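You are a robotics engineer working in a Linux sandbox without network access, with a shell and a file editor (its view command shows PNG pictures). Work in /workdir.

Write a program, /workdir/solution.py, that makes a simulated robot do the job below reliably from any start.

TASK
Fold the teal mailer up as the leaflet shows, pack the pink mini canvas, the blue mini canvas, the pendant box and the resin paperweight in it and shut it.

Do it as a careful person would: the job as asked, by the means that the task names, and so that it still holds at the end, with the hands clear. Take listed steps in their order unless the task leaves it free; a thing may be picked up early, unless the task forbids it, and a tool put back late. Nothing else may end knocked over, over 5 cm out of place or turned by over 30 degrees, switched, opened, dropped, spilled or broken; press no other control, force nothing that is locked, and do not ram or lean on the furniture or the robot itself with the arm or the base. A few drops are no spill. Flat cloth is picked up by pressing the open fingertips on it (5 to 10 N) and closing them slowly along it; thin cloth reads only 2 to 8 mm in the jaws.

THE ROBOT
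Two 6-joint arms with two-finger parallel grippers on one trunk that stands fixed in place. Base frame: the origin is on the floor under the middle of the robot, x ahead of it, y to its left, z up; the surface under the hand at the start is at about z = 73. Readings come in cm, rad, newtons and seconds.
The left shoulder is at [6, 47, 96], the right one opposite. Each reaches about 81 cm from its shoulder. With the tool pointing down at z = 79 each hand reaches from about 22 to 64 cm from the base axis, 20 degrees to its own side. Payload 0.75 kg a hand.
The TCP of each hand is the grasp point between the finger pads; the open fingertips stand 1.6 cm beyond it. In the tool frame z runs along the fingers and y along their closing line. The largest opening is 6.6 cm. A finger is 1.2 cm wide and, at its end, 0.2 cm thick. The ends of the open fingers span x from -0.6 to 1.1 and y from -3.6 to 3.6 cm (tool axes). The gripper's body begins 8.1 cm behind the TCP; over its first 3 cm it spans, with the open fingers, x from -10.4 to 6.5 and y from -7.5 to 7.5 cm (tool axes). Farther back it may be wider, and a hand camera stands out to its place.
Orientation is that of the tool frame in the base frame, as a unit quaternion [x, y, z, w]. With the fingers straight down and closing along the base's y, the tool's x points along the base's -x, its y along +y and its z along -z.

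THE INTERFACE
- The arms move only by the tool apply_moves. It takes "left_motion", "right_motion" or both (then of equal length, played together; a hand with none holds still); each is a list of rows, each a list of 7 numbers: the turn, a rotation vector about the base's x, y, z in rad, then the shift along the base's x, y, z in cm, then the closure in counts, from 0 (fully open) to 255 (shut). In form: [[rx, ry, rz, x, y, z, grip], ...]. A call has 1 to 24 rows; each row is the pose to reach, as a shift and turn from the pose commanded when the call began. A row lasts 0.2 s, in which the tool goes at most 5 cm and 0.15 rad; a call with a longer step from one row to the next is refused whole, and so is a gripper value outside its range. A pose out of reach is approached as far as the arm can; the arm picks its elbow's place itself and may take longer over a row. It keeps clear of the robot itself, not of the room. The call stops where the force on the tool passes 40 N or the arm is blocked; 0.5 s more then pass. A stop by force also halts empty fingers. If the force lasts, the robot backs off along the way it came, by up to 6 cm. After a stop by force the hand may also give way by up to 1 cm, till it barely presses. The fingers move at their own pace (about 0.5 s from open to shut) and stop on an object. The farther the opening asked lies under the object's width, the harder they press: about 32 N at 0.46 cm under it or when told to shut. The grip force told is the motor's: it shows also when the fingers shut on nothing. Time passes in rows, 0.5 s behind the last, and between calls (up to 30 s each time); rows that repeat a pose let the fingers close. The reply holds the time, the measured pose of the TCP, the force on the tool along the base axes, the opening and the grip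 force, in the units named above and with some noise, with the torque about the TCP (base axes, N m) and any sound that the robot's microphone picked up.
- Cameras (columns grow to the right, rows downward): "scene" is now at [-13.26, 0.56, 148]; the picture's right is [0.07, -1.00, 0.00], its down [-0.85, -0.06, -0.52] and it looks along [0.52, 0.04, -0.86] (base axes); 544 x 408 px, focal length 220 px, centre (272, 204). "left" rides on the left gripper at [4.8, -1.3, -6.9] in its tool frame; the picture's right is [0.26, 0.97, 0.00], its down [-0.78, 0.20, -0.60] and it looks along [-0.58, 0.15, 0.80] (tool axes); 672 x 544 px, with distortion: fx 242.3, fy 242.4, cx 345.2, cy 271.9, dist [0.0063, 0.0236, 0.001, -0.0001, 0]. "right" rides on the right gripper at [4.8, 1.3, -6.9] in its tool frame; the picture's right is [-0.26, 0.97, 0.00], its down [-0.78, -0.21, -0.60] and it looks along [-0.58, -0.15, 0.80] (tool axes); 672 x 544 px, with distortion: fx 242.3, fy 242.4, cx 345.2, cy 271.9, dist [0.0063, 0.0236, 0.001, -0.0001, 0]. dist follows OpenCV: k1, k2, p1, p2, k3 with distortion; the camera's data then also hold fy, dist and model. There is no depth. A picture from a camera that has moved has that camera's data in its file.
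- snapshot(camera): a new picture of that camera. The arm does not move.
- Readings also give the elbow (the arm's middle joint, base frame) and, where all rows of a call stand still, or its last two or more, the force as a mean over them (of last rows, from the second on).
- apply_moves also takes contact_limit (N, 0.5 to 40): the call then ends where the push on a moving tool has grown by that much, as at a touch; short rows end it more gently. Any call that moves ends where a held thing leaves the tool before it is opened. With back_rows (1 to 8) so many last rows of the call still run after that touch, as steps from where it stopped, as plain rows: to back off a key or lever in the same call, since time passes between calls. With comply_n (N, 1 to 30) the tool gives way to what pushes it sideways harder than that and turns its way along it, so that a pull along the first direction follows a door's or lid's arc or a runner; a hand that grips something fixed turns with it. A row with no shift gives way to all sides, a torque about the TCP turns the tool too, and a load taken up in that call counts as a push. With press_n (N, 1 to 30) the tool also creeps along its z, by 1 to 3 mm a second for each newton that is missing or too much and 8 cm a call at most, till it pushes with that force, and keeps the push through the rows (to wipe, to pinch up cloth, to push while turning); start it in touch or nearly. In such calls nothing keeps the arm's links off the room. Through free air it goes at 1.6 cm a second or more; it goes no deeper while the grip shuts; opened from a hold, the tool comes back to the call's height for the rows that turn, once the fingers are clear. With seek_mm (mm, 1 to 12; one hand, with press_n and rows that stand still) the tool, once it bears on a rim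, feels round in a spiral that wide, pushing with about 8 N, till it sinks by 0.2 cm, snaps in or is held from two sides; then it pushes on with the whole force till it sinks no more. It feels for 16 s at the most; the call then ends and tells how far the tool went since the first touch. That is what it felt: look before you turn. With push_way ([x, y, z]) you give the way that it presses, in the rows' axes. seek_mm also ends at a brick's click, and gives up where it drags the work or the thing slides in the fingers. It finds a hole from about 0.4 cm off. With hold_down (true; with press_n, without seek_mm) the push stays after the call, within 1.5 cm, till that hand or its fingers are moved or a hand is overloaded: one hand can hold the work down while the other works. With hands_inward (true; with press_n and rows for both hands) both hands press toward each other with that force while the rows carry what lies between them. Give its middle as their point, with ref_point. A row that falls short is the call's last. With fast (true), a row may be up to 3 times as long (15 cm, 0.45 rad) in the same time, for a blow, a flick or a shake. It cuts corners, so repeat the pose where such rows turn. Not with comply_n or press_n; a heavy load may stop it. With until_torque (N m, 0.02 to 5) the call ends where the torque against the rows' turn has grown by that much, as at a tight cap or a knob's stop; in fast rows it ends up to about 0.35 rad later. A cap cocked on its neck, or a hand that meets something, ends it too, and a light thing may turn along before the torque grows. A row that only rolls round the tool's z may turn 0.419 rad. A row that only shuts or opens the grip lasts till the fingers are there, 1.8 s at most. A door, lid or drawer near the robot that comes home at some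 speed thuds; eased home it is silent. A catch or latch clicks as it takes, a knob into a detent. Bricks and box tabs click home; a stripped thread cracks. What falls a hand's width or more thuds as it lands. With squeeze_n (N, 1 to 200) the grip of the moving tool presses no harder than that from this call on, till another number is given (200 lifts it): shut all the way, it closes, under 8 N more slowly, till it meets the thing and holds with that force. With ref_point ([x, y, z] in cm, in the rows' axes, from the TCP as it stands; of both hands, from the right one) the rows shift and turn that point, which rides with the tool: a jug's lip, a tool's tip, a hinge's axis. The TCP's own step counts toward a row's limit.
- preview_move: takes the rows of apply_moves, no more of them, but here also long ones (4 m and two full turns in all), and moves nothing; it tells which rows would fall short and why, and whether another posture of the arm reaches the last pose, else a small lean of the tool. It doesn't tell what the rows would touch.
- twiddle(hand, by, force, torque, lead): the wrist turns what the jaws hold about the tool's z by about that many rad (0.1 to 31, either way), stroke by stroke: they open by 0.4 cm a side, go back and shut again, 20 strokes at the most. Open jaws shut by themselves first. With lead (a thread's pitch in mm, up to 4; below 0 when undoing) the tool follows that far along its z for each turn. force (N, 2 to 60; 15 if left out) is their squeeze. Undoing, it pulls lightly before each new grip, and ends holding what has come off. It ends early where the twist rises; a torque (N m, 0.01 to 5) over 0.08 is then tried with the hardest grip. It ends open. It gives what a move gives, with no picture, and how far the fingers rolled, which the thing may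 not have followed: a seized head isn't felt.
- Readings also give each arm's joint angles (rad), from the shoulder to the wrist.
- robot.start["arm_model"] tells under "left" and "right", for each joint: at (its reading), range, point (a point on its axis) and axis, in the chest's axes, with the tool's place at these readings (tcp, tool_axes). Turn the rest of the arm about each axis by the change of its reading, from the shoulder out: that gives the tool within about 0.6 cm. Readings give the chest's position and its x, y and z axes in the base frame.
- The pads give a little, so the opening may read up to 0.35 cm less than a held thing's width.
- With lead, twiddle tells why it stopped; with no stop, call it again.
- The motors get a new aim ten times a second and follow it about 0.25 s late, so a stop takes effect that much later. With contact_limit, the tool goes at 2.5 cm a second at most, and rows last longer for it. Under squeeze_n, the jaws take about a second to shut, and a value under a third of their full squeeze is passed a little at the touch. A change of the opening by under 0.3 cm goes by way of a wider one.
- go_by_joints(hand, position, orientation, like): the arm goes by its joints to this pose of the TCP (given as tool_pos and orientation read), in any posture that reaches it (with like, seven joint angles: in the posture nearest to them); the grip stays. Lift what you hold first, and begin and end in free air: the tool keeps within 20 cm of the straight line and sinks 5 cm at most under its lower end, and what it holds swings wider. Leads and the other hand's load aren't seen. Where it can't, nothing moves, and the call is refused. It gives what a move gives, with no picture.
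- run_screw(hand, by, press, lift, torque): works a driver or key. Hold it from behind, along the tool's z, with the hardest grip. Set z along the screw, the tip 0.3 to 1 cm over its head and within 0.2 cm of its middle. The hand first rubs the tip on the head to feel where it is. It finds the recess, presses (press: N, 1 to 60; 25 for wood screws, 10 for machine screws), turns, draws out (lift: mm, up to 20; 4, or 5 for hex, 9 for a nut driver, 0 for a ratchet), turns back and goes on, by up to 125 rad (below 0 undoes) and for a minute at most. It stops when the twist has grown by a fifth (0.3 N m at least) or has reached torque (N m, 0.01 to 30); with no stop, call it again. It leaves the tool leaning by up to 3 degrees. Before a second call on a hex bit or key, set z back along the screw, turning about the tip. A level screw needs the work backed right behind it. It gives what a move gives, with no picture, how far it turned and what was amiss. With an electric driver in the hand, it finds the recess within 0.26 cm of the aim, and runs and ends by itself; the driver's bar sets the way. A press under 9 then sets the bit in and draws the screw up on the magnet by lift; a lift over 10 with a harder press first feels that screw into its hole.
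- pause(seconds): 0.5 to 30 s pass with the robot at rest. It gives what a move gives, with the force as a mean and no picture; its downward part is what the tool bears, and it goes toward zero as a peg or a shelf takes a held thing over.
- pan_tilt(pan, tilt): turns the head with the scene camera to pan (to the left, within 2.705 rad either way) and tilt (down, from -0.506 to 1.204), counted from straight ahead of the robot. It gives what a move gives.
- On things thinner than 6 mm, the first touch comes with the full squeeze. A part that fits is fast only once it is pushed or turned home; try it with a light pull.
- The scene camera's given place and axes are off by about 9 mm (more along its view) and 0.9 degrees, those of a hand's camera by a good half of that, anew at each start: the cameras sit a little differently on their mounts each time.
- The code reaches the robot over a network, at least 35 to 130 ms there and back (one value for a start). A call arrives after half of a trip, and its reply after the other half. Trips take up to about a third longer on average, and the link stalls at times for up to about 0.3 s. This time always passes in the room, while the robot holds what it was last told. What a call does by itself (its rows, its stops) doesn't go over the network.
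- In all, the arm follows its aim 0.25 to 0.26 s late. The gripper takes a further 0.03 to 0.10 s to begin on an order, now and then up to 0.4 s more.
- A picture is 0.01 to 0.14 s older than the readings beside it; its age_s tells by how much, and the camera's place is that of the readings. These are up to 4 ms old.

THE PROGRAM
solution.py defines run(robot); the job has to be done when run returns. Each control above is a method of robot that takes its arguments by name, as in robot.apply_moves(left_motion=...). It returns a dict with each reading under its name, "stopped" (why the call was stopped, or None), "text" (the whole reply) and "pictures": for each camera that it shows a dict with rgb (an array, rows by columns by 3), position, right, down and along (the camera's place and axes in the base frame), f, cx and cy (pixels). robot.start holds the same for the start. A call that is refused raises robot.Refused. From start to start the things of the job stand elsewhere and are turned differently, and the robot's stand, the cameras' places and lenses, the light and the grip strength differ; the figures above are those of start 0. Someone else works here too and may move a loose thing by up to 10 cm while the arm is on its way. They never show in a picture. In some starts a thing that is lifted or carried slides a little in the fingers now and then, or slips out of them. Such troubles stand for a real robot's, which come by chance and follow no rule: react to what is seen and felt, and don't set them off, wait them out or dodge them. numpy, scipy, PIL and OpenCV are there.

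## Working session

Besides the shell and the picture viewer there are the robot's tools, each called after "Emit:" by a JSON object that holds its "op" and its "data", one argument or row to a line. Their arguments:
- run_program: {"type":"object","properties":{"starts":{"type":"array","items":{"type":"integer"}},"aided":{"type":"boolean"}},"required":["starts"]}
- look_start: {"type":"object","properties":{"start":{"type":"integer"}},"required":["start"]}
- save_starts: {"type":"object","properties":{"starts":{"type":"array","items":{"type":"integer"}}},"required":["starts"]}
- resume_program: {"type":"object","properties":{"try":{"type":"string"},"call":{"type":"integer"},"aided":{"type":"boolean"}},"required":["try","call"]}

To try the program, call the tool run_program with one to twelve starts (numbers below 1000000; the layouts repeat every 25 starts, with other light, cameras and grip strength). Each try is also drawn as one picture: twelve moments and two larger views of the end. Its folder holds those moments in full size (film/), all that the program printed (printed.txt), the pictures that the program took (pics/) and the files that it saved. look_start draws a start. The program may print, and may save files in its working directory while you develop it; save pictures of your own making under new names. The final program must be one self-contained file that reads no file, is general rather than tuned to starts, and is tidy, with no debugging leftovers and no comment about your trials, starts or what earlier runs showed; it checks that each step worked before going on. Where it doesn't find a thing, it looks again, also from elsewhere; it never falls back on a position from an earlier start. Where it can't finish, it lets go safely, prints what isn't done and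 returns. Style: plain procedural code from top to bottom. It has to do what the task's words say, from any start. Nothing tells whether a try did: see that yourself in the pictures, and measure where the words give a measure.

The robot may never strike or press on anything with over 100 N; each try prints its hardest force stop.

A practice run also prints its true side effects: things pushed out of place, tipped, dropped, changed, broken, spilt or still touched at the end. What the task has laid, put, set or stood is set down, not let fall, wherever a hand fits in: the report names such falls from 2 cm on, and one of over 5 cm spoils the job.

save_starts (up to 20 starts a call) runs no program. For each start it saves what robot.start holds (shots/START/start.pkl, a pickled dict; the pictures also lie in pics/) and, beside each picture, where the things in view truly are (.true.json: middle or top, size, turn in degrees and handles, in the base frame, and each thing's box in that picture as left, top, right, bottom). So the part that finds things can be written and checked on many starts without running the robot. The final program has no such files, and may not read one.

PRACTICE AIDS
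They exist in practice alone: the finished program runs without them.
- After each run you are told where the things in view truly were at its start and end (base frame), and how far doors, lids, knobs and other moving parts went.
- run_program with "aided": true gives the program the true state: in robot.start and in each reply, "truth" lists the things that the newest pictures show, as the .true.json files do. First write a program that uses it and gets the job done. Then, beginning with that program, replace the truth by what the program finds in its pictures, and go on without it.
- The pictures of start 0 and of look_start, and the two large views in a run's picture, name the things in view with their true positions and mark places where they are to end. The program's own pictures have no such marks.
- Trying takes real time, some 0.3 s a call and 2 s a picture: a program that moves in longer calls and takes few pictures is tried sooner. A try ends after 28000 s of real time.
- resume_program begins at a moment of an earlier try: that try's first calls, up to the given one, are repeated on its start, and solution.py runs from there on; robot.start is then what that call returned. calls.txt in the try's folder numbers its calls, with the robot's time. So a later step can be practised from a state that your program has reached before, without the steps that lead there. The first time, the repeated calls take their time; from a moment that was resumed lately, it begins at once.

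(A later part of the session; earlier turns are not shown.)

```bash
cd /workdir/dev; cat p_head.py p_model.py p_see.py
```

```text
import cv2
import numpy as np
from scipy.spatial.transform import Rotation as Rot

HANDS = ('left', 'right')
UP = np.array([0.0, 0.0, 1.0])
S = {}


def unit(v):
    return np.array(v, float) / np.linalg.norm(v)


def turn_about(axis, degrees):
    return cv2.Rodrigues(unit(axis) * np.radians(degrees))[0]


def frame(along, closing):
    """A tool orientation with the fingers along one direction, closing as nearly as can be along another."""
    z = unit(along)
    y = unit(closing - z * (np.array(closing) @ z))
    return np.c_[np.cross(y, z), y, z]


def flat_pose(x, y, yaw):
    return pose(turn_about(UP, yaw), [x, y, TABLE])


def yaw_of(T):
    return np.degrees(np.arctan2(T[1, 0], T[0, 0]))


# ---------------------------------------------------------------- the mailer's shape
# Mailer frame: origin under the middle of the floor panel, x along the long side, y toward the lid.
CARD = 0.28
TABLE = 73.0


def mirrored(half):
    return half + [(-x, y) for x, y in reversed(half)]


def make_panels():
    """name -> (parent, point on the crease, axis of the fold, outline in the flat blank)"""
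    panels = {
        'floor': (None, None, None, mirrored([(9.82, -5.9), (9.82, 5.9)])),
        'front': ('floor', (0, -5.9), (-1, 0), mirrored([(0.4, -10.62), (0.9, -11.05), (1.08, -11.62), (9.5, -11.62), (9.5, -5.9)])),
        'back': ('floor', (0, 5.9), (1, 0), mirrored([(9.5, 5.9), (9.5, 11.7)])),
        'lid': ('back', (0, 11.7), (1, 0), mirrored([(8.67, 11.7), (8.67, 23.15)])),
        'tuck': ('lid', (0, 23.15), (1, 0), mirrored([(8.2, 23.15), (8.2, 26.1), (7.95, 27.05), (7.25, 27.85), (6.1, 28.25)])),
    }
    ear = [(9.5, 6.15), (14.5, 6.15), (14.88, 6.53), (14.88, 9.8), (12.45, 11.18), (9.5, 11.4)]
    for s, side in ((-1, 'L'), (1, 'R')):
        for name, parent, x0, outline in (
                ('fear', 'front', 9.5, [(x, -y) for x, y in ear]),
                ('bear', 'back', 9.5, ear),
                ('outer', 'floor', 9.82, [(9.82, -5.9), (15.64, -5.9), (15.64, 5.9), (9.82, 5.9)]),
                ('top', 'outer' + side, 15.64, [(15.64, -5.58), (16.32, -5.58), (16.32, 5.58), (15.64, 5.58)]),
                ('inner', 'top' + side, 16.32, [(16.32, -5.55), (21.75, -5.35), (21.75, 5.35), (16.32, 5.55)]),
                ('wing', 'lid', 8.67, [(8.67, 11.85), (9.8, 12.12), (11.0, 12.9), (12.2, 14.35), (13.55, 16.8), (13.55, 20.7), (8.67, 22.42)])):
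            panels[name + side] = (parent, (s * x0, 0), (0, -s), [(s * x, y) for x, y in outline])
    return panels


PANELS = make_panels()
NAMES = list(PANELS)
SLOTS = [[(sx * x, sy * y) for x, y in ((8.89, 1.86), (9.35, 1.86), (9.35, 4.29), (8.89, 4.29))] for sx in (-1, 1) for sy in (-1, 1)]


def make_chart():
    """A raster of the flat blank (20 cells a cm) that holds each panel's number, and points along all panel edges."""
    chart = np.full((900, 960), -1, np.int8)
    rim = []
    for k, name in enumerate(NAMES):
        for hole, outline in enumerate([PANELS[name][3]] + (SLOTS if name == 'floor' else [])):
            poly = np.array(outline, float)
            cv2.fillPoly(chart, [np.round((poly + (24, 14)) * 320).astype(np.int32)], -1 if hole else k, shift=4)
            ahead = np.roll(poly, -1, 0)
            turn = np.sign(np.sum(poly[:, 0] * ahead[:, 1] - poly[:, 1] * ahead[:, 0])) * (-1 if hole else 1)
            for a, b in zip(poly, ahead):
                length = np.linalg.norm(b - a)
                along = (b - a) / length
                count = int(length / 0.4)
                rim += [(k, *(a + (b - a) * (i + 0.5) / count), *along, turn) for i in range(count)]
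    return chart, np.array(rim)


CHART, RIM = make_chart()


def fold(angles):
    """Each panel's turn and shift in the mailer frame, for crease angles in degrees."""
    turns, shifts = {'floor': np.eye(3)}, {'floor': np.array([0, 0, CARD / 2])}
    for name in NAMES[1:]:
        parent, point, axis, _ = PANELS[name]
        turn = cv2.Rodrigues(np.array([*axis, 0.0]) * np.radians(angles.get(name, 0.0)))[0]
        point = np.array([*point, 0.0])
        turns[name] = turns[parent] @ turn
        shifts[name] = shifts[parent] + turns[parent] @ (point - turn @ point)
    return np.array([turns[n] for n in NAMES]), np.array([shifts[n] for n in NAMES])


def on_panel(angles, name, x, y, up=0.0):
    """Where the blank's point (x, y) lies in the mailer frame."""
    turns, shifts = fold(angles)
    k = NAMES.index(name)
    return turns[k] @ [x, y, up] + shifts[k]


def cast(shape, eye, rays):
    """The panel that each ray meets first (-1 for none)."""
    first, nearest = np.full(len(rays), -1), np.full(len(rays), np.inf)
    for k, (turn, shift) in enumerate(zip(*shape)):
        o, d = (eye - shift) @ turn, rays @ turn
        t = (np.sign(o[2]) * CARD / 2 - o[2]) / np.where(np.abs(d[:, 2]) < 1e-9, 1e-9, d[:, 2])
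        col = np.clip((o[0] + t * d[:, 0] + 24) * 20 + 0.5, 0, 959).astype(int)
        row = np.clip((o[1] + t * d[:, 1] + 14) * 20 + 0.5, 0, 899).astype(int)
        hit = (CHART[row, col] == k) & (t > 0) & (t < nearest)
        first[hit], nearest[hit] = k, t[hit]
    return first


# ---------------------------------------------------------------- cameras
# A pose is a 4 x 4 matrix; a camera's columns are the picture's right, its down, its view and its place.
def pose(turn, place):
    T = np.eye(4)
    T[:3, :3], T[:3, 3] = turn, place
    return T


def nudge(v):
    return pose(cv2.Rodrigues(np.array(v[:3], float))[0], v[3:6])


def camera_of(pic):
    u, _, vt = np.linalg.svd(np.array([pic['right'], pic['down'], pic['along']], float).T)
    return pose(u @ vt, pic['position'])


def distort(pic, x, y):
    k1, k2, p1, p2, k3 = pic.get('dist', (0, 0, 0, 0, 0))
    r = np.minimum(x * x + y * y, 6.0)
    g = 1 + r * (k1 + r * (k2 + r * k3))
    return x * g + 2 * p1 * x * y + p2 * (r + 2 * x * x), y * g + p1 * (r + 2 * y * y) + 2 * p2 * x * y


def project(pic, cam, points):
    c = (np.asarray(points, float) - cam[:3, 3]) @ cam[:3, :3]
    z = np.maximum(c[..., 2], 1e-2)
    x, y = distort(pic, c[..., 0] / z, c[..., 1] / z)
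    return np.stack([pic['f'] * x + pic['cx'], pic.get('fy', pic['f']) * y + pic['cy']], -1)


def rays_of(pic, cam, pixels):
    x0, y0 = (pixels[:, 0] - pic['cx']) / pic['f'], (pixels[:, 1] - pic['cy']) / pic.get('fy', pic['f'])
    x0, y0 = np.clip(x0, -2.2, 2.2), np.clip(y0, -2.2, 2.2)
    x, y = x0, y0
    for _ in range(12):
        xd, yd = distort(pic, x, y)
        x, y = x + 0.55 * (x0 - xd), y + 0.55 * (y0 - yd)
    return np.c_[x, y, np.ones_like(x)] @ cam[:3, :3].T


def sample(image, pixels):
    pixels = np.clip(pixels, -1e4, 1e4).astype(np.float32)
    return cv2.remap(image, pixels[..., 0], pixels[..., 1], cv2.INTER_LINEAR, borderMode=cv2.BORDER_REPLICATE)


def in_picture(pic, pixels, margin):
    h, w = pic['rgb'].shape[:2]
    return (pixels[..., 0] > margin) & (pixels[..., 0] < w - 1 - margin) & (pixels[..., 1] > margin) & (pixels[..., 1] < h - 1 - margin)


def channels(pic):
    """Adds to a picture how teal and how bright each pixel is, with the table's colour taken as white."""
    if 'teal' not in pic:
        rgb = cv2.GaussianBlur(pic['rgb'].astype(np.float32), (0, 0), 0.7)
        flat = rgb[::4, ::4].reshape(-1, 3)
        pale = flat[flat.min(1) > 0.6 * flat.max(1)]
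        pale = pale[pale.sum(1) >= np.percentile(pale.sum(1), 75)] if len(pale) > 50 else flat
        pic['white'] = rgb / np.maximum(np.median(pale, 0), 60).astype(np.float32)
        pic['teal'] = (pic['white'][..., 1] + pic['white'][..., 2]) / 2 - pic['white'][..., 0]
        pic['light'] = pic['white'].mean(2)
        pic['is_teal'] = (pic['teal'] > 0.05) & (pic['teal'] > 0.35 * pic['light'])
    return pic


# ---------------------------------------------------------------- fitting the mailer to a picture
def rim_points(shape, eye, rim):
    """Points on the panels' edges, on the face that the eye sees, and the edges' directions."""
    k = rim[:, 0].astype(int)
    turns, shifts = shape[0][k], shape[1][k]
    face = np.sign(np.einsum('ij,ij->i', eye - shifts, turns[:, :, 2]))
    points = np.einsum('ijk,ik->ij', turns, np.c_[rim[:, 1:3], face * CARD / 2]) + shifts
    return points, np.einsum('ijk,ik->ij', turns[:, :, :2], rim[:, 3:5]), face


def outline_in(pic, cam, angles):
    """The edge points that lie on the mailer's outline in this picture, with their pixels and outward normals."""
    shape = fold(angles)
    points, along, face = rim_points(shape, cam[:3, 3], RIM)
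    uv = project(pic, cam, points)
    step = project(pic, cam, points + 0.05 * along) - uv
    scale = np.linalg.norm(step, axis=1) + 1e-9
    normal = np.c_[-step[:, 1], step[:, 0]] / scale[:, None] * (face * RIM[:, 5])[:, None]
    keep = in_picture(pic, uv, 6) & ((points - cam[:3, 3]) @ cam[:3, 2] > 1) & (scale > 0.03)
    for off, want in ((-1.5, RIM[:, 0]), (2.0, -1), (4.0, -1)):
        keep &= cast(shape, cam[:3, 3], rays_of(pic, cam, uv + off * normal)) == want
    return RIM[keep], uv[keep], normal[keep]


def find_edges(pic, uv, normal, reach):
    """Along each normal, the nearest step from teal to something pale. Gives its offset and whether there is one."""
    offs = np.arange(-reach - 7, reach + 8.0)
    line = uv[:, None] + offs[None, :, None] * normal[:, None]
    teal, light = sample(pic['teal'], line), sample(pic['light'], line)
    inside = sample(pic['is_teal'].astype(np.float32), line) > 0.5
    drop = np.zeros_like(teal)
    drop[:, 1:-1] = teal[:, :-2] - teal[:, 2:]
    mid = np.arange(7, len(offs) - 7)
    pale = np.max([light[:, mid + i] - np.maximum(teal[:, mid + i], 0) for i in (2, 4, 7)], 0)
    good = ((drop[:, mid] >= drop[:, mid - 1]) & (drop[:, mid] > drop[:, mid + 1]) & (drop[:, mid] > 0.2 * teal[:, mid - 3])
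            & inside[:, mid - 3] & (teal[:, mid + 3] < 0.45 * teal[:, mid - 3]) & (pale > 0.33) & in_picture(pic, line[:, mid], 3))
    best = mid[np.argmin(np.where(good, np.abs(offs[mid]), 1e3), 1)]
    rows = np.arange(len(uv))
    a, b, c = (drop[rows, best + i] for i in (-1, 0, 1))
    return offs[best] + np.clip(0.5 * (a - c) / np.minimum(a - 2 * b + c, -1e-6), -0.5, 0.5), good.any(1)


def fit_view(pic, view, slack, angles, loose, reaches, start=None):
    """Moves the camera and the loose creases till the outline matches the picture.
    view: offsets -> the camera in the mailer frame; slack: the doubts of these offsets; loose: crease -> doubt in degrees.
    Gives the offsets, the angles and how many outline points matched, of how many."""
    channels(pic)
    free, n = list(loose), len(slack)
    doubt = np.r_[slack, [loose[name] for name in free]]

    def state(v):
        w = v * doubt
        return view(w[:n]), {**angles, **{name: angles.get(name, 0.0) + d for name, d in zip(free, w[n:])}}

    v, matched, total = np.zeros(len(doubt)), 0, 0
    if start is not None:
        v[:n] = start / doubt[:n]
    for reach in reaches:
        rim, uv, normal = outline_in(pic, *state(v))
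        total = len(rim)
        off, found = find_edges(pic, uv, normal, reach) if total >= 8 else (None, [])
        if np.sum(found) < 8:
            return np.zeros(n), angles, 0, total
        rim, goal, normal = rim[found], (uv + off[:, None] * normal)[found], normal[found]

        def miss(u):
            c, a = state(u)
            return np.sum((project(pic, c, rim_points(fold(a), c[:3, 3], rim)[0]) - goal) * normal, 1)

        for _ in range(3):
            e = miss(v)
            J = np.array([(miss(v + 1e-3 * d) - e) / 1e-3 for d in np.eye(len(v))]).T
            width = max(0.7, reach / 4)
            w = 0.3 / width ** 2 / (1 + (e / width) ** 2)
            v = v - np.linalg.solve(J.T @ (J * w[:, None]) + np.eye(len(v)), J.T @ (w * e) + v)
        matched = int(np.sum(np.abs(miss(v)) < 1.3))
    return (v * doubt)[:n], state(v)[1], matched, total


# ---------------------------------------------------------------- finding the mailer
def silhouette_miss(pic, cam, angles):
    """How many of a grid of pixels gainsay this shape of the mailer."""
    if 'grid' not in channels(pic):
        h, w = pic['teal'].shape
        step = 2 if w < 600 else 6
        v, u = np.mgrid[2:h:step, 2:w:step].reshape(2, -1)
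        pale = (pic['light'] > 0.4) & ~pic['is_teal']
        pic['grid'] = rays_of(pic, np.eye(4), np.c_[u, v].astype(float)), pic['is_teal'][v, u], pale[v, u]
    rays, teal, pale = pic['grid']
    hit = cast(fold(angles), cam[:3, 3], rays @ cam[:3, :3].T) >= 0
    return int(np.sum(hit & pale) + np.sum(~hit & teal))


def search_mailer(pic, angles, xs, ys, yaws):
    """The poses on a grid at which the mailer covers most teal in a picture of the scene camera, best first."""
    cam, shape = camera_of(channels(pic)), fold(angles)
    score = cv2.GaussianBlur(pic['is_teal'] - 1.0 * ((pic['light'] > 0.4) & ~pic['is_teal']), (0, 0), 1.2).astype(np.float32)
    row, col = np.mgrid[8:900:32, 12:960:32].reshape(2, -1)
    k = CHART[row, col]
    flat = np.c_[col / 20 - 24, row / 20 - 14, 0 * row][k >= 0]
    points = np.einsum('ijk,ik->ij', shape[0][k[k >= 0]], flat) + shape[1][k[k >= 0]]
    places = np.array([(x, y, TABLE) for x in xs for y in ys])
    found = []
    for yaw in yaws:
        total = sample(score, project(pic, cam, places[:, None] + points @ turn_about(UP, yaw).T)).mean(1)
        found.append((total.max(), flat_pose(*places[total.argmax(), :2], yaw)))
    return [T for _, T in sorted(found, key=lambda f: -f[0])]


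def level(T):
    return flat_pose(T[0, 3], T[1, 3], yaw_of(T))


def mailer_in_scene(pic, angles, near=None):
    """The mailer's pose in a picture of the scene camera, or None."""
    if near is None:
        grid = np.arange(20, 64, 1.5), np.arange(-14, 60, 1.5), np.arange(-180, 180, 6)
    else:
        span = np.arange(-15, 15.1, 1.25)
        grid = near[0, 3] + span, near[1, 3] + span, yaw_of(near) + np.arange(-60, 61, 6)
    fits = []
    for T in search_mailer(pic, angles, *grid)[:4]:
        cam = np.linalg.inv(T) @ camera_of(pic)
        w, _, matched, total = fit_view(pic, lambda w: nudge(w) @ cam, [0.004, 0.004, 0.1, 2, 2, 0.6], angles, {}, (6, 4, 3, 3))
        fits.append((matched, total, level(T @ np.linalg.inv(nudge(w)))))
    matched, total, T = max(fits, key=lambda f: f[0])
    return T if matched > 0.3 * total and matched > 40 else None


def fit_hand_view(pic, view, slack, angles, loose, wide):
    """Fits the mailer to a hand camera's picture, and tries other angles for the loose creases."""
    reaches = (40, 28, 18, 12, 8, 5, 3, 3) if wide > 1 else (20, 12, 8, 5, 3, 3)
    near = {name: min(doubt, 8) for name, doubt in loose.items()}
    best = fit_view(pic, view, slack, angles, near, reaches)
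    tried = {**dict.fromkeys(loose, 0.0), **best[1]}
    for name, doubt in loose.items():
        if doubt > 8:
            options = [a for a in angles.get(name, 0.0) + np.arange(-doubt, doubt + 1, 6.0) if a > -6] + [tried[name]]
            tried[name] = min(options, key=lambda a: silhouette_miss(pic, view(best[0]), {**tried, name: a}))
    if any(tried[name] != best[1].get(name) for name in loose):
        other = fit_view(pic, view, slack, tried, near, reaches[-5:], best[0])
        best = min(best, other, key=lambda f: silhouette_miss(pic, view(f[0]), f[1]))
    return best
```

```bash
cd /workdir/dev; cat p_finger.py p_arm.py p_move.py p_look.py
```

```text
# ---------------------------------------------------------------- where the hand camera sits on the hand
# Two straight edges of a shut finger in the tool frame (a point at the tip, and the slopes dx/dz and dy/dz) and the tip's own edge.
FINGER = [0.844, 0.195, 1.64, -0.208, -0.416, -0.127, -0.007, 0.35, -0.095]


def finger_edges(opening, shape=FINGER):
    """Short pieces (start, end) along the fingers' outlines, each with a point inside the finger."""
    x1, y1, z1, dx1, dy1, x0, y0, dx0, dy0 = shape
    pieces = []
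    for s in (-1, 1):
        def at(x, y, z):
            return [x, s * (opening / 2 + y), z]
        for d in np.linspace(0.35, 4.0, 16):
            inside = at(0.25, 0.1 * d, z1 - d)
            pieces.append([at(x1 - dx1 * e, y1 - dy1 * e, z1 - e) for e in (d, d + 0.1)] + [inside])
            pieces.append([at(x0 - dx0 * e, y0 - dy0 * e, z1 - e) for e in (d, d + 0.1)] + [inside])
        for f in np.linspace(0.25, 0.7, 8):
            pieces.append([at(x0 + (x1 - x0) * e, 0.0, z1) for e in (f, f + 0.05)] + [at(0.25, 0.2, z1 - 1)])
    return np.array(pieces)


def finger_steps(pic, mount, pieces, reach):
    """Where the dark fingers end along the normals of the pieces: pixels, normals, and whether it is clear there."""
    a, b, inside = project(pic, mount, pieces).transpose(1, 0, 2)
    normal = (b - a)[:, ::-1] * (1, -1) / np.linalg.norm(b - a, axis=1)[:, None]
    normal *= np.sign(np.sum(normal * (a - inside), 1))[:, None]
    offs = np.arange(-reach - 3, reach + 4.0)
    top = sample(channels(pic)['white'].max(2), a[:, None] + offs[None, :, None] * normal[:, None])
    mid = np.arange(3, len(offs) - 3)
    rise = np.zeros_like(top)
    rise[:, 1:-1] = top[:, 2:] - top[:, :-2]
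    good = ((rise[:, mid] >= rise[:, mid - 1]) & (rise[:, mid] > rise[:, mid + 1]) & (top[:, mid - 3] < 0.33)
            & (top[:, mid + 3] > 1.7 * top[:, mid - 3]) & (top[:, mid + 3] > 0.33) & (rise[:, mid] > 0.06))
    best = mid[np.argmin(np.where(good, np.abs(offs[mid]), 1e3), 1)]
    p, q, r = (rise[np.arange(len(a)), best + i] for i in (-1, 0, 1))
    off = offs[best] + np.clip(0.5 * (p - r) / np.minimum(p - 2 * q + r, -1e-6), -0.5, 0.5)
    return a + off[:, None] * normal, normal, good.any(1)


def fit_mount(pic, mount, opening):
    """The camera's true pose in the tool frame, from the open fingers' outlines; and the share of them that matched."""
    pieces = finger_edges(opening)
    doubt = np.array([0.01, 0.01, 0.01, 0.4, 0.4, 0.4])
    v = np.zeros(6)
    for reach in (45, 30, 20, 12, 6, 4, 3):
        goal, normal, found = finger_steps(pic, mount @ nudge(v * doubt), pieces, reach)

        def miss(u):
            return np.sum((project(pic, mount @ nudge(u * doubt), pieces[:, 0]) - goal) * normal, 1)[found]

        for _ in range(4):
            e = miss(v)
            J = np.array([(miss(v + 1e-3 * d) - e) / 1e-3 for d in np.eye(6)]).T
            width = max(0.6, reach / 4)
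            w = 0.5 / width ** 2 / (1 + (e / width) ** 2)
            v = v - np.linalg.solve(J.T @ (J * w[:, None]) + np.eye(6), J.T @ (w * e) + v)
    return mount @ nudge(v * doubt), np.sum(np.abs(miss(v)) < 1.2) / len(pieces)


def nominal_mount(hand):
    s = 1 if hand == 'left' else -1
    along, right = np.array([-0.577, 0.153 * s, 0.802]), np.array([0.256 * s, 0.967, 0.0])
    return camera_of({'right': right, 'down': np.cross(along, right), 'along': along, 'position': [4.8, -1.28 * s, -6.93]})
# ---------------------------------------------------------------- the arm's geometry
JOINTS = [0, 1, 3, 4, 5, 6]


def arm_chain(model, chest):
    """Joint readings, points, axes and limits, and the tool's pose at these readings, in the base frame."""
    u, _, vt = np.linalg.svd(np.array(model['tool_axes'], float).T)
    axes = np.array(model['axis'], float)[JOINTS]
    return {'at': np.array(model['at'])[JOINTS], 'points': np.array(model['point'])[JOINTS] + chest,
            'axes': axes / np.linalg.norm(axes, axis=1)[:, None], 'range': np.array(model['range'])[JOINTS],
            'tool': pose(u @ vt, np.array(model['tcp']) + chest)}


def forward(chain, q):
    """The tool's pose at the joint angles q, and the joints' axes and points."""
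    T, axes, points = np.eye(4), [], []
    for axis, point, angle in zip(chain['axes'], chain['points'], q - chain['at']):
        axes.append(T[:3, :3] @ axis)
        points.append(T[:3, :3] @ point + T[:3, 3])
        turn = cv2.Rodrigues(axis * angle)[0]
        T = T @ pose(turn, point - turn @ point)
    return T @ chain['tool'], np.array(axes), np.array(points)


def jacobian(T, axes, points):
    return np.r_[axes.T, np.cross(axes, T[:3, 3] - points).T]


def gap(goal, T):
    """The turn and the shift that take T to the goal."""
    return np.r_[Rot.from_matrix(goal[:3, :3] @ T[:3, :3].T).as_rotvec(), goal[:3, 3] - T[:3, 3]]


def inverse(chain, goal, q):
    """Joint angles near q for a pose, and by how many cm they miss it."""
    weight = np.array([20, 20, 20, 1, 1, 1.0])
    for _ in range(40):
        T, axes, points = forward(chain, q)
        e, J = gap(goal, T) * weight, jacobian(T, axes, points) * weight[:, None]
        if np.linalg.norm(e) < 2e-3:
            break
        dq = np.linalg.solve(J.T @ J + 0.3 * np.eye(6), J.T @ e)
        q = np.clip(q + dq / max(1, np.abs(dq).max() / 0.3), chain['range'][:, 0], chain['range'][:, 1])
    return q, np.linalg.norm(e)


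def postures_for(chain, goal):
    """The two elbow-up postures for a pose; the wrist bends one way in the first and the other way in the second."""
    wrist = goal[:3, 3] - 20 * goal[:3, 2] - chain['points'][0]
    free = {**chain, 'range': np.r_[chain['range'][:3], [(-9, 9)] * 3]}
    seed = np.array([-np.arctan2(wrist[1], wrist[0]), 0.2, 1.5, 0, 1.4, 0])
    for roll in (0, -2, 2):
        q, miss = inverse(free, goal, seed + [0, 0, 0, 0, 0, roll])
        if miss < 0.05:
            break
    both = [q, np.r_[q[:3], q[3] + np.pi, -q[4], q[5] + np.pi]]
    return [np.clip((p + np.pi) % (2 * np.pi) - np.pi, *chain['range'].T) for p in sorted(both, key=lambda p: -p[4])]


def follow(chain, q, poses):
    """How ill a way through these poses suits the arm when it starts in the posture q (under 1 is good)."""
    T, worst = poses[0], 0
    for goal in poses:
        for T in between(T, goal, 8, 0.3):
            ahead, miss = inverse(chain, T, q)
            room = np.minimum(ahead - chain['range'][:, 0], chain['range'][:, 1] - ahead).min()
            stretch = np.linalg.norm(T[:3, 3] - 20 * T[:3, 2] - chain['points'][1])
            worst = max(worst, miss + 6 * max(0, 0.2 - room) + max(0, np.abs(ahead - q).max() - 0.6)
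                        + 0.25 * max(0, 24 - stretch, stretch - 58.5) + 0.08 * abs(ahead[3]) + 0.03 * abs(ahead[5]))
            if worst > 6:
                return worst
            q = ahead
    return worst
# ---------------------------------------------------------------- moving the hands
def counts(opening):
    return int(np.clip(round(255 * (1 - opening / 6.6)), 0, 255))


def note(reply):
    if 'left_tool_pos' in reply:
        S['now'] = reply
    return reply


def read_pose(hand):
    return pose(Rot.from_quat(S['now'][hand + '_orientation']).as_matrix(), S['now'][hand + '_tool_pos'])


def true_pose(hand):
    """The reading, corrected by what the hand's camera has shown."""
    T = read_pose(hand)
    return pose(T[:3, :3] @ S['twist'][hand], T[:3, 3] + S['shift'][hand])


def joints(hand):
    return np.array(S['now'][hand + '_joint angles'])[JOINTS]


def as_read(hand, T):
    """What the readings say when the tool truly is at T."""
    return pose(T[:3, :3] @ S['twist'][hand].T, T[:3, 3] - S['shift'][hand])


def between(T, goal, step, turn):
    g = gap(goal, T)
    n = int(max(np.linalg.norm(g[3:]) / step, np.linalg.norm(g[:3]) / turn)) + 1
    return [pose(cv2.Rodrigues(g[:3] * i / n)[0] @ T[:3, :3], T[:3, 3] + g[3:] * i / n) for i in range(1, n + 1)]


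def rebase(hand):
    """Takes the hand's present miss as an error to be made up, not as a load."""
    S['aim'][hand] = inverse(S['chain'][hand], read_pose(hand), joints(hand))[0]


def commands_through(hand, way, step, turn, led):
    """The poses to command, a row apart, for a way of (pose, grip) points. Each joint may be led by its dead band."""
    chain, q, lead, band = S['chain'][hand], S['aim'][hand], S['lead'][hand], S['band'][hand]
    T = forward(chain, q)[0]
    last = forward(chain, q + lead)[0]
    out = [(last, S['grip'][hand])]
    for goal, grip in way:
        S['grip'][hand] = S['grip'][hand] if grip is None else grip
        for T in between(T, as_read(hand, goal), step, turn):
            ahead = inverse(chain, T, q)[0]
            q, lead = ahead, np.clip(lead + 12 * led * (ahead - q), -band, band)
            lead = np.clip(q + lead, *chain['range'].T) - q
            out += [(C, S['grip'][hand]) for C in between(out[-1][0], forward(chain, q + lead)[0], 4.8, 0.145)]
    S['aim'][hand], S['lead'][hand] = q, lead
    return out


def play(ways, step=3.5, turn=0.125, touching=False, led=True, **options):
    """Takes one or both hands through their ways. A hand that is touching keeps its aim, so it presses but does not wind up."""
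    plans = {hand: commands_through(hand, way, step, turn, led) for hand, way in ways.items()}
    count = max(len(plan) for plan in plans.values())
    plans = {hand: plan + plan[-1:] * (count - len(plan)) for hand, plan in plans.items()}
    for i in range(0, count - 1, 24):
        motions = {hand + '_motion': [[*map(float, gap(C, plan[i][0])), grip] for C, grip in plan[i + 1:i + 25]] for hand, plan in plans.items()}
        reply = note(S['robot'].apply_moves(**motions, **options))
        short = 'out of reach' in reply['text']
        if reply['stopped'] or short:
            break
    for hand in HANDS:
        if reply['stopped'] or (short and hand in plans):
            S['lead'][hand] = np.zeros(6)
        if reply['stopped'] or (hand in plans and (short or not touching)):
            rebase(hand)
    return not (reply['stopped'] or short)


def move(hand, *goals, grip=None, **options):
    return play({hand: [(goal, grip) for goal in goals]}, **options)


def aim_of(hand):
    T = forward(S['chain'][hand], S['aim'][hand])[0]
    return pose(T[:3, :3] @ S['twist'][hand], T[:3, 3] + S['shift'][hand])


def settle(hand, goal, near=0.2, tries=2):
    """Corrects the hand's pose in free air till it is near the goal."""
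    for _ in range(tries):
        g = gap(goal, true_pose(hand))
        if np.linalg.norm(g[3:]) < near and np.linalg.norm(g[:3]) < 0.12 * near:
            break
        move(hand, goal)
    return np.linalg.norm(gap(goal, true_pose(hand))[3:])


def shifted(T, by):
    return pose(T[:3, :3], T[:3, 3] + by)


def tip_of(finger=0, opening=6.6):
    """A fingertip in the tool frame: finger is -1 or 1 for one of them, 0 for the middle between them."""
    return np.array([0.36, finger * opening / 2, 1.64])


def at(point, turn, tip):
    """The tool's pose that puts the tip at a point, both point and turn being given in the mailer frame."""
    return S['mailer'] @ pose(turn, np.array(point, float) - turn @ tip)


def where(hand, tip):
    """The tip's place in the mailer frame."""
    return (np.linalg.inv(S['mailer']) @ true_pose(hand) @ [*tip, 1])[:3]


def wait(seconds):
    note(S['robot'].pause(seconds=seconds))


def snapshot(camera):
    return note(S['robot'].snapshot(camera=camera))['pictures'][camera]


def begin(robot):
    S.update(robot=robot, now=robot.start, grip={h: 0 for h in HANDS}, twist={h: np.eye(3) for h in HANDS},
             shift={h: np.zeros(3) for h in HANDS}, angles={}, mount={}, usual={h: np.eye(3) for h in HANDS},
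             unsure=dict.fromkeys(HANDS, 3.5))
    S['chain'] = {h: arm_chain(robot.start['arm_model'][h], np.array(robot.start['chest position'])) for h in HANDS}
    S.update(aim={}, lead={h: np.zeros(6) for h in HANDS}, band={h: np.radians([0.15, 1.15, 0.4, 0.2, 0.35, 0.15]) for h in HANDS})
    for hand in HANDS:
        rebase(hand)
        S['mount'][hand] = fit_mount(robot.start['pictures'][hand], nominal_mount(hand), robot.start[hand + '_grip_width'])[0]




# ---------------------------------------------------------------- getting about
PARK = {'left': pose(frame(-UP, [0, 1, 0]), [31, 62, 104]), 'right': pose(frame(-UP, [0, 1, 0]), [30, -45, 103])}


def sine(degrees):
    return np.sin(np.radians(degrees))


def cosine(degrees):
    return np.cos(np.radians(degrees))


def wrap(degrees):
    return (degrees + 180) % 360 - 180


def plan_posture(hand, poses):
    """How ill a way through these poses suits the arm at best, and the posture in which to begin it."""
    chain, way = S['chain'][hand], [as_read(hand, T) for T in poses]
    return min(((follow(chain, q, way), q) for q in postures_for(chain, way[0])), key=lambda plan: plan[0])


def strain(hand, poses):
    return plan_posture(hand, poses)[0]


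def raised(T, height):
    return shifted(T, UP * max(0, height - T[2, 3]))


def swing(hand, q):
    """Goes through free air to a posture, joint by joint."""
    T = forward(S['chain'][hand], q)[0]
    try:
        note(S['robot'].go_by_joints(hand=hand, position=T[:3, 3].tolist(), orientation=Rot.from_matrix(T[:3, :3]).as_quat().tolist(),
                                     like=np.insert(q, 2, 0).tolist()))
    except S['robot'].Refused:
        return False
    S['lead'][hand] = np.zeros(6)
    rebase(hand)
    return True


def travel(hand, goal, height, grip=None, then=()):
    """Goes up to a height, across by the joints and down to the goal, in the posture that suits the poses to follow.
    Tells whether the hand got there."""
    chain = S['chain'][hand]
    up, over = raised(aim_of(hand), height), raised(goal, height)
    end = plan_posture(hand, [over, goal, *then])[1]
    start = inverse(chain, as_read(hand, up), S['aim'][hand])[0]
    if start[4] * end[4] > 0 and min(abs(start[4]), abs(end[4])) > 0.15:
        count = int(np.abs(end - start).max() / 0.11) + 1
        way = [forward(chain, start + (end - start) * i / count)[0] for i in range(1, count + 1)]
        way = [raised(pose(T[:3, :3] @ S['twist'][hand], T[:3, 3] + S['shift'][hand]), height - 1) for T in way]
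        if play({hand: [(up, None)] + [(T, grip) for T in way + [goal]]}, step=4.5, turn=0.14):
            return True
        if S['now']['stopped']:
            return False
    move(hand, raised(aim_of(hand), height + 3), step=4.5)
    swing(hand, inverse(chain, as_read(hand, shifted(over, 3 * UP)), end)[0])
    return np.abs(joints(hand) - end).max() < 0.5 and move(hand, goal, grip=grip, step=4.5)


def park(hand):
    if np.linalg.norm(true_pose(hand)[:3, 3] - PARK[hand][:3, 3]) > 4:
        travel(hand, PARK[hand], 102)


# ---------------------------------------------------------------- keeping track of the mailer
def look(hand, loose=None, wide=1, astray=0.25):
    """Takes a picture with a hand's camera and corrects the mailer's pose, its loose creases and the hand's own pose.
    wide scales the doubt about the mailer's pose, astray is that about the hand's place. Tells whether the mailer was recognised."""
    pic, read, before = snapshot(hand), read_pose(hand), S['mailer']
    slack = np.r_[0.05 * wide, 1.2 * wide, 1.2 * wide, [np.radians(S['unsure'][hand] + astray)] * 3, astray, astray, 0.15 + astray / 3]

    def poses(w):
        return before @ nudge([0, 0, *w[:3], 0]), pose(read[:3, :3] @ S['usual'][hand] @ cv2.Rodrigues(w[3:6])[0], read[:3, 3] + w[6:])

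    def view(w):
        M, T = poses(w)
        return np.linalg.inv(M) @ T @ S['mount'][hand]

    w, angles, matched, total = fit_hand_view(pic, view, slack, S['angles'], loose or {}, max(wide, 2 * astray))
    S['fit'] = pic, view(w), angles, matched, total, w
    if matched < max(25, 0.35 * total) or np.abs(w / slack)[3:].max() > 4:
        return False
    S['angles'], (S['mailer'], T) = angles, poses(w)
    S['twist'][hand], S['shift'][hand] = read[:3, :3].T @ T[:3, :3], w[6:]
    S['usual'][hand] = S['usual'][hand] @ cv2.Rodrigues(w[3:6] * (0.3 if S['unsure'][hand] < 2 else 1))[0]
    S['unsure'][hand] = 1.3
    return True


def overview(height=17):
    """A pose from which the left hand's camera sees the mailer."""
    x, y = S['mailer'][:2, 3]
    return pose(frame(-UP, [0, 1, 0]), [np.clip(x - 5, 30, 48), max(y, 5), TABLE + height])


def find_mailer(loose=None):
    """Finds the mailer afresh: roughly with the head's camera, then with the left hand's."""
    for pan, tilt in ((0.45, 0.95), (0.1, 1.0), (0.75, 0.9)):
        park('left')
        note(S['robot'].pan_tilt(pan=pan, tilt=tilt))
        T = mailer_in_scene(snapshot('scene'), S['angles'])
        if T is None:
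            continue
        S['mailer'] = T
        travel('left', overview(27 if S['angles'].get('back', 0) > 20 else 17), 100, grip=0)
        if look('left', loose, 3):
            error = wrap(yaw_of(T) - yaw_of(S['mailer']))
            if abs(error) < 8:
                turn = true_pose('left')[:3, :3]
                S['twist']['left'] = S['usual']['left'] = S['twist']['left'] @ turn.T @ turn_about(UP, error) @ turn
                return look('left', loose)
    return False
```

```bash
cd /workdir/dev; cat p_ops.py p_side.py
```

```text
# ---------------------------------------------------------------- sliding and holding the mailer
HUB = (38.5, 39.0)


def pressing(force):
    return {'press_n': force, 'push_way': [0, 0, -1], 'touching': True}


def press_down(hand, T, force, **options):
    """Sets the fingertips down at a pose and presses."""
    move(hand, shifted(T, UP * 1.2))
    settle(hand, shifted(T, UP * 1.2), 0.15)
    move(hand, shifted(T, UP * 0.1), step=1)
    return move(hand, *[aim_of(hand)] * 5, **pressing(force), **options)


def lift_off(hand, by=5, grip=None, **options):
    move(hand, shifted(aim_of(hand), UP * 1.2), touching=True, grip=grip, **options)
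    rebase(hand)
    move(hand, shifted(aim_of(hand), UP * by))


def clear_height():
    """How high the tool must be to pass over the mailer."""
    return TABLE + (28 if S['angles'].get('back', 0) > 15 else 11)


def middle_of(M):
    """The point about which the flat blank turns in the least room, and its yaw."""
    return np.array([*(M @ [0, 5, 0, 1])[:2], yaw_of(M)])


def ride(stops):
    """Mailer poses, a small step apart, through stops of its middle and yaw."""
    way = []
    for a, b in zip(stops, stops[1:]):
        a, b = np.array(a), np.array(b)
        count = int(max(np.linalg.norm(b[:2] - a[:2]) / 2.5, abs(b[2] - a[2]) / 6)) + 1
        way += [flat_pose(*(a + (b - a) * i / count)) @ pose(np.eye(3), [0, -5, 0]) for i in range(1, count + 1)]
    return way


def see_mailer(loose=None, wide=1):
    return look('left', loose, wide) or look('left', loose, 3) or find_mailer(loose)


def drag(spots, shift, turn):
    """Presses the open fingertips on one of these spots of the flat blank and drags it. The fingers slip, so they go farther than it should."""
    def stroke(spot, s):
        start = middle_of(S['mailer'])
        way = [S['mailer']] + ride([start, start + [*(1.15 * shift), turn]])
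        turns = [turn_about(UP, turn * f) @ frame(-UP, [0, s, 0]) for f in np.linspace(-0.3, 0.7, len(way))]
        return [M @ pose(R, [*spot, CARD] - R @ tip_of()) for M, R in zip(way, turns)]

    def cost(choice):
        way = stroke(*choice)
        return strain('left', way[::3] + way[-1:]) + max(0, 33 - min(T[0, 3] for T in way)) + 0.02 * np.linalg.norm(choice[0])

    choice = min([(spot, s) for spot in spots for s in (1, -1)], key=cost)
    before = S['mailer']
    travel('left', shifted(stroke(*choice)[0], UP * 7), TABLE + 9, grip=0)
    if not see_mailer(wide=2) or np.linalg.norm(gap(before, S['mailer']) * [20, 20, 20, 1, 1, 1]) > 3 or true_pose('left')[2, 3] > TABLE + 12:
        return
    way = stroke(*choice)
    press_down('left', way[0], 7)
    sunk = aim_of('left')[2, 3] - way[0][2, 3]
    move('left', *[shifted(T, UP * sunk) for T in way[1:]], step=2.6, turn=0.14, led=False, **pressing(7))
    show('dragged')
    lift_off('left')
    find_mailer()


def bring_blank():
    """Drags the flat blank to where it can be turned, and turns it till its front wall points roughly along the arm."""
    for _ in range(9):
        x, y, yaw = middle_of(S['mailer'])
        shift = np.array(HUB) - (x, y)
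        turn = min((wrap(goal - yaw) for goal in (-22, 183)), key=abs)
        if np.linalg.norm(shift) > (4 if abs(turn) > 22 else 6):
            drag([(0, 0), (0, 8), (0, 16), (7, 0), (-7, 0), (14, 0), (-14, 0), (0, -7)], shift, 0)
        elif abs(turn) > 22:
            drag([(12.2 * a, 5.9 * b) for a in (1, -1) for b in (1, -1)], shift, np.clip(turn, -60, 60))
        else:
            return True
    return False


# ---------------------------------------------------------------- bending flaps
# A hinge is a point on a crease and the way the flat flap points from it, in the mailer frame.
FRONT = (np.array([-2.4, -5.9, 0]), np.array([0, -1.0, 0]))
NOTCH = (np.array([0, -5.9, 0]), FRONT[1])


def rolled(out, s, roll):
    """The tool's turn with the fingers across a crease, leaning inward by roll; the finger s is the outer one."""
    return frame(-UP * cosine(roll) + out * sine(roll), s * (out * cosine(roll) + UP * sine(roll)))


def arc(out, angle):
    return out * cosine(angle) + UP * sine(angle)


def on_flap(hinge, s, angle, radius=2.9):
    """The tool's pose with the fingers along a flap that stands at this angle, and their tips this far from the crease."""
    return at(hinge[0] + UP * CARD / 2 + radius * arc(hinge[1], angle), rolled(hinge[1], s, angle - 90), tip_of())


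def better_way_round(way_of, hand='left'):
    """Which of the hand's two ways round suits a way; way_of gives the poses for each."""
    return min((1, -1), key=lambda s: strain(hand, way_of(s)))


def lift_edge(hinge, name, depth):
    """Raises a flat flap: one fingertip presses behind its crease, the other catches its edge, and the hand rolls over.
    Gives the roll up to which the edge was held."""
    crease, out = hinge
    spot = crease - out * min(6.35 - depth, 1.45)
    s = better_way_round(lambda s: [at(spot + UP * 4, rolled(out, s, r), tip_of(-s)) for r in (0, 42, -50)])
    if np.linalg.norm(where('left', tip_of(-s)) - spot) > 9:
        travel('left', at(spot + UP * 6, rolled(out, s, -2.6), tip_of(-s)), clear_height(), grip=0)
    move('left', at(spot + UP * 4, rolled(out, s, -2.6), tip_of(-s)), grip=0)
    if not (look('left', {name: 8}, 2) or look('left', {name: 20}, 3)):
        find_mailer({name: 20})
        return 0
    move('left', at(spot + UP * 2, rolled(out, s, -2.6), tip_of(-s)))
    held = 0
    if press_down('left', at(spot + UP * 0.2, rolled(out, s, -2.6), tip_of(-s)), 13, led=False):
        move('left', aim_of('left'), aim_of('left'), grip=counts(depth - 0.7), squeeze_n=11, led=False, **pressing(13))
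        tip = tip_of(-s, S['now']['left_grip_width'])
        pivot = (np.linalg.inv(S['mailer']) @ aim_of('left') @ [*tip, 1])[:3]
        for roll in (2, 4.5, 7, 10, 14, 19, 26, 34, 42):
            pivot[2] = (np.linalg.inv(S['mailer']) @ aim_of('left') @ [*tip, 1])[2]
            move('left', at(pivot - out * 0.06 * (roll + 2.6), rolled(out, s, roll), tip), turn=0.06, led=False, **pressing(13))
            if S['now']['left_grip_force'] < 3:
                break
            held = roll
    show('rolled %s' % held)
    S['angles'][name] = max(S['angles'].get(name, 0), 0.68 * held - 7)
    lift_off('left', 4, grip=0, squeeze_n=200)
    move('left', at(spot + UP * 7, rolled(out, s, 0), tip_of(-s)))
    return held


def raise_flap(hinge, name, depth):
    """Lifts a flap's edge, a little more with each try, till a finger fits under it."""
    for _ in range(10):
        if lift_edge(hinge, name, depth) >= 26 and see_mailer({name: 14}, 3) and S['angles'][name] > 11:
            return True
    return False


def take_flap(hinge, name, s):
    """Pinches a raised flap, and gives the angle at which the hand then holds it (None if it does not)."""
    crease, out = hinge
    angle = S['angles'][name]
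    if angle < 42:
        outer = tip_of(s)
        travel('left', at(crease + out * 8 + UP * 3, rolled(out, s, -58), outer), clear_height(), grip=0)
        if not look('left', {name: 8}, 2):
            return None
        move('left', at(crease + out * 6.5 + UP * 0.5, rolled(out, s, -58), outer))
        settle('left', at(crease + out * 6.5 + UP * 0.5, rolled(out, s, -58), outer))
        move('left', at(crease + out * 2.6 + UP * 0.5, rolled(out, s, -58), outer), step=1.5)
        play({'left': [(at(crease + out * (2.6 - 0.3 * f) + UP * (0.5 + 2 * f), rolled(out, s, -58 + 13 * f), tip_of(s, 6.6 * (1 - f))), int(255 * f))
                       for f in np.linspace(0.1, 1, 8)]}, touching=True, squeeze_n=200)
        angle = 45
    else:
        angle = max(angle, 52)
        travel('left', on_flap(hinge, s, angle, 8.5), clear_height(), grip=counts(4.0))
        if not look('left', {name: 8}, 2):
            return None
        angle = max(S['angles'][name], 52)
        move('left', on_flap(hinge, s, angle, 7), on_flap(hinge, s, angle))
        settle('left', on_flap(hinge, s, angle))
    move('left', *[on_flap(hinge, s, angle)] * 3, grip=255, squeeze_n=200, touching=True)
    S['angles'][name] = angle
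    show('taken')
    return angle


def bend(hinge, name, s, to):
    angle = S['angles'][name]
    S['angles'][name] = to
    return move('left', *[on_flap(hinge, s, a) for a in np.linspace(angle, to, int(abs(to - angle) / 8) + 2)[1:]], touching=True, turn=0.09)


def leave_flap(hinge, name, s, rest):
    """Eases the held flap back to where it will rest, and lets go."""
    bend(hinge, name, s, max(rest, 55))
    move('left', aim_of('left'), aim_of('left'), grip=counts(4.0), touching=True)
    rebase('left')
    move('left', on_flap(hinge, s, max(rest, 55), 9))
    S['angles'][name] = rest


def slide_way(start, goal, by):
    """The mailer's poses on its way from one pose to another, turning by so many degrees."""
    a, b = middle_of(start), middle_of(goal)
    b[2] = a[2] + by
    return ride([a, *([(*HUB, a[2]), (*HUB, b[2])] if abs(by) > 40 and S['angles'].get('back', 0) < 40 else []), b])


def fold_front(goal):
    """Takes the raised front wall, bends it far over and slides the blank by it to the goal."""
    start = S['mailer']
    by = wrap(yaw_of(goal) - yaw_of(start))

    def carried(s):
        grasp = np.linalg.inv(S['mailer']) @ on_flap(FRONT, s, 84)
        return [M @ grasp for M in slide_way(S['mailer'], goal, by)]

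    s = better_way_round(lambda s: [on_flap(FRONT, s, a) for a in (32, 90, 147, 84)] + carried(s)[::3] + carried(s)[-1:])
    if take_flap(FRONT, 'front', s) is None:
        return False
    bend(FRONT, 'front', s, 147)
    wait(24)
    show('front')
    bend(FRONT, 'front', s, 84)
    move('left', *carried(s), touching=True)
    S['mailer'] = goal
    show('carried')
    leave_flap(FRONT, 'front', s, 84)


# ---------------------------------------------------------------- the ears
def wall_of(ear):
    return 'front' if ear[0] == 'f' else 'back'


def on_ear(ear, s, slant, wall, angle, back=0.0):
    """The tool's pose on an ear, for these angles of its wall and itself. The fingers come over its top edge, or slanted from its tip."""
    sx, sy = 1 if ear[-1] == 'R' else -1, 1 if ear[0] == 'b' else -1
    turns, shifts = fold({wall_of(ear): wall, ear: angle})
    k, out = NAMES.index(ear), np.array([sx * sine(slant), sy * cosine(slant), 0])
    return at(turns[k] @ (np.array([sx * 11.7, sy * 8.9, 0]) + back * out) + shifts[k], turns[k] @ frame(-out, s * UP), tip_of())


def stepwise(stops, size=8):
    """Points between the stops, a small step apart."""
    stops = np.array(stops, float)
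    return [a + (b - a) * f for a, b in zip(stops, stops[1:]) for f in np.linspace(0, 1, int(np.abs(b - a).max() / size) + 2)[1:]]


def work_ear(ear, stops, slants):
    """Pinches an ear and takes it through these angles of its wall and itself."""
    wall = wall_of(ear)

    def now():
        return S['angles'].get(wall, 0), S['angles'].get(ear, 0)

    s, slant = min([(s, slant) for s in (1, -1) for slant in slants],
                   key=lambda c: strain('left', [on_ear(ear, *c, *now(), 7)] + [on_ear(ear, *c, *a) for a in [now()] + stops]))
    print(ear, s, slant)
    travel('left', on_ear(ear, s, slant, *now(), 7), clear_height(), grip=counts(4.0))
    if not look('left', {ear: 8, wall: 8, 'lid': 4}, 2):
        return False
    move('left', on_ear(ear, s, slant, *now(), 4.5), on_ear(ear, s, slant, *now()))
    settle('left', on_ear(ear, s, slant, *now()))
    move('left', *[on_ear(ear, s, slant, *now())] * 3, grip=255, squeeze_n=200, touching=True)
    show('ear taken')
    for stop in stops:
        move('left', *[shifted(on_ear(ear, s, slant, *a), UP * 0.3) for a in stepwise([now(), stop])], touching=True, turn=0.09)
        S['angles'].update({wall: stop[0], ear: stop[1]})
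        snapshot('scene'); show('ear at %s' % (stop,))
        if max(stop) > 120:
            wait(24 if stop[0] > 120 else 12)
    move('left', aim_of('left'), aim_of('left'), grip=counts(4.0), touching=True)
    rebase('left')
    move('left', on_ear(ear, s, slant, *now(), 7))
    snapshot('scene'); show('left it')
    return look('left', {ear: 14, wall: 14, 'lid': 4}, 2)


def fold_back():
    hinge = (np.array([9.5, 8.3, 0]), np.array([1.0, 0, 0]))
    if not raise_flap(hinge, 'bearR', 5.4):
        return False
    checkpoint('earlifted')
    s = better_way_round(lambda s: [on_flap(hinge, s, a) for a in (32, 90, 115)])
    if take_flap(hinge, 'bearR', s) is None:
        return False
    bend(hinge, 'bearR', s, 110)
    leave_flap(hinge, 'bearR', s, 55)
    show('ear up')
    checkpoint('earup')
    return work_ear('bearR', [(45, 25), (90, 0), (143, -18), (62, 0), (62, 142), (84, 86)], [50])


def carry(goal, by=None):
    """Slides the mailer by its standing front wall."""
    by = wrap(yaw_of(goal) - yaw_of(S['mailer'])) if by is None else by
    rest = S['angles']['front']

    def carried(s):
        grasp = np.linalg.inv(S['mailer']) @ on_flap(FRONT, s, max(rest, 52))
        return [M @ grasp for M in slide_way(S['mailer'], goal, by)]

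    s = better_way_round(lambda s: [on_flap(FRONT, s, rest, 8.5)] + carried(s)[::3] + carried(s)[-1:])
    if take_flap(FRONT, 'front', s) is None:
        return False
    move('left', *carried(s), touching=True)
    S['mailer'] = goal
    leave_flap(FRONT, 'front', s, rest)
    return see_mailer({'front': 8}, 2)


# ---------------------------------------------------------------- the side walls
def outward(side):
    return np.array([1.0 if side == 'R' else -1.0, 0, 0])


# ---------------------------------------------------------------- the side walls
def pitched(out, lean, pitch):
    """The tool's turn across a side wall, with its camera toward the lid and its wrist pitched toward the front."""
    return rolled(out, int(out[0]), lean) @ turn_about([0, 1, 0], pitch)


def corner(finger=0, opening=6.6):
    return np.array([-0.2, finger * opening / 2, 1.64])


def on_wing(side, gap=0.0):
    turns, shifts = fold(S['angles'])
    k, out = NAMES.index('lid'), outward(side)
    away = out * cosine(24) + np.array([0, sine(24), 0])
    return at(turns[k] @ (np.array([8.9 * out[0], 18.5, 0]) + gap * away) + shifts[k], turns[k] @ frame(-away, -out[0] * UP), tip_of())


def hold_lid(side):
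    travel('right', on_wing(side, 9), TABLE + 24, grip=0, then=[on_wing(side)])
    settle('right', on_wing(side, 9))
    look('right', {'back': 1, 'lid': 1}, 0.1, 1.5)
    move('right', on_wing(side, 7), on_wing(side))
    settle('right', on_wing(side))
    move('right', *[on_wing(side)] * 3, grip=255, squeeze_n=200, touching=True)
    S['held'] = np.linalg.inv(S['mailer']) @ aim_of('right'), S['angles']['back'], S['mailer']


def lean_lid(to):
    grasp, start, M = S['held']
    turn = turn_about([1, 0, 0], to - start)
    crease = np.array([0, 5.9, CARD / 2])
    S['angles']['back'] = to
    move('right', shifted(M @ pose(turn, crease - turn @ crease) @ grasp, -0.8 * UP), touching=True, turn=0.06)


def leave_lid():
    move('right', aim_of('right'), aim_of('right'), grip=0, squeeze_n=200, touching=True)
    rebase('right')
    T = aim_of('right')
    move('right', shifted(T, -9 * T[:3, 2]), shifted(T, -14 * T[:3, 2] + 5 * UP))


def by_side(side, x, y, z, lean, pitch=28, w=0.0):
    """The tool's pose and grip that put the inner fingertip at a point beside a side wall."""
    out = outward(side)
    return at(out * x + [0, y, z], pitched(out, lean, pitch), corner(-int(out[0]), w)), counts(w)


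def astride(side, z, pitch, y=4.2):
    return at(outward(side) * 9.55 + [0, y, z], pitched(outward(side), 0, pitch), corner())


def side_start(side):
    return by_side(side, 22.5, 2.5, 11, -27, 10)[0]


def raise_side(side):
    start = S['angles']['outer' + side]

    def under(a):
        return by_side(side, 9.3 + 12.2 * cosine(a), 2.5 + a / 50, max(12.2 * sine(a) - 2.4, 1.0), -25 - a / 10, 10 + a / 5)

    def round_top(d):
        return by_side(side, 9.82 + 2.3 * cosine(d) + 0.25 * sine(d), 4, 5.96 + 2.3 * sine(d) - 0.25 * cosine(d), -32)

    play({'left': [by_side(side, 22.5, 2.5, 8, -27, 10), by_side(side, 22.3, 2.5, max(12.2 * sine(start) - 3.2, 1.0), -27, 10)]})
    play({'left': [under(a) for a in np.linspace(start, 65, 6)]}, step=2, touching=True); both('65',side=side)
    play({'left': [round_top(d) for d in (90, 110, 130, 150, 165)]}, step=1.2, touching=True); both('b165',side=side)
    play({'left': [by_side(side, 7, 4, 7.4, -20, w=3), by_side(side, 5.8, 4, 7.5, -20, w=5.2), by_side(side, 5.8, 4, 7.5, -28, w=5.2)]}, step=0.7, turn=0.08, touching=True); both('over',side=side)


def straddle(side, steps):
    def across(t, lean):
        r = np.interp(t, (30, 65), (3.6, 5.2))
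        x, z = 9.14 - r * cosine(t) - 0.2 * sine(t), 5.96 - r * sine(t) + 0.2 * cosine(t)
        w = (9.9 - x) / cosine(lean) if lean < 0 else (9.9 - x) * cosine(lean) + (5.96 - z) * sine(lean)
        return by_side(side, x, 4, z, lean, w=w)

    play({'left': [across(*a) for a in steps]}, touching=True, squeeze_n=14, step=0.5, turn=0.06)
    both('%d' % steps[-1][0],side=side)
```

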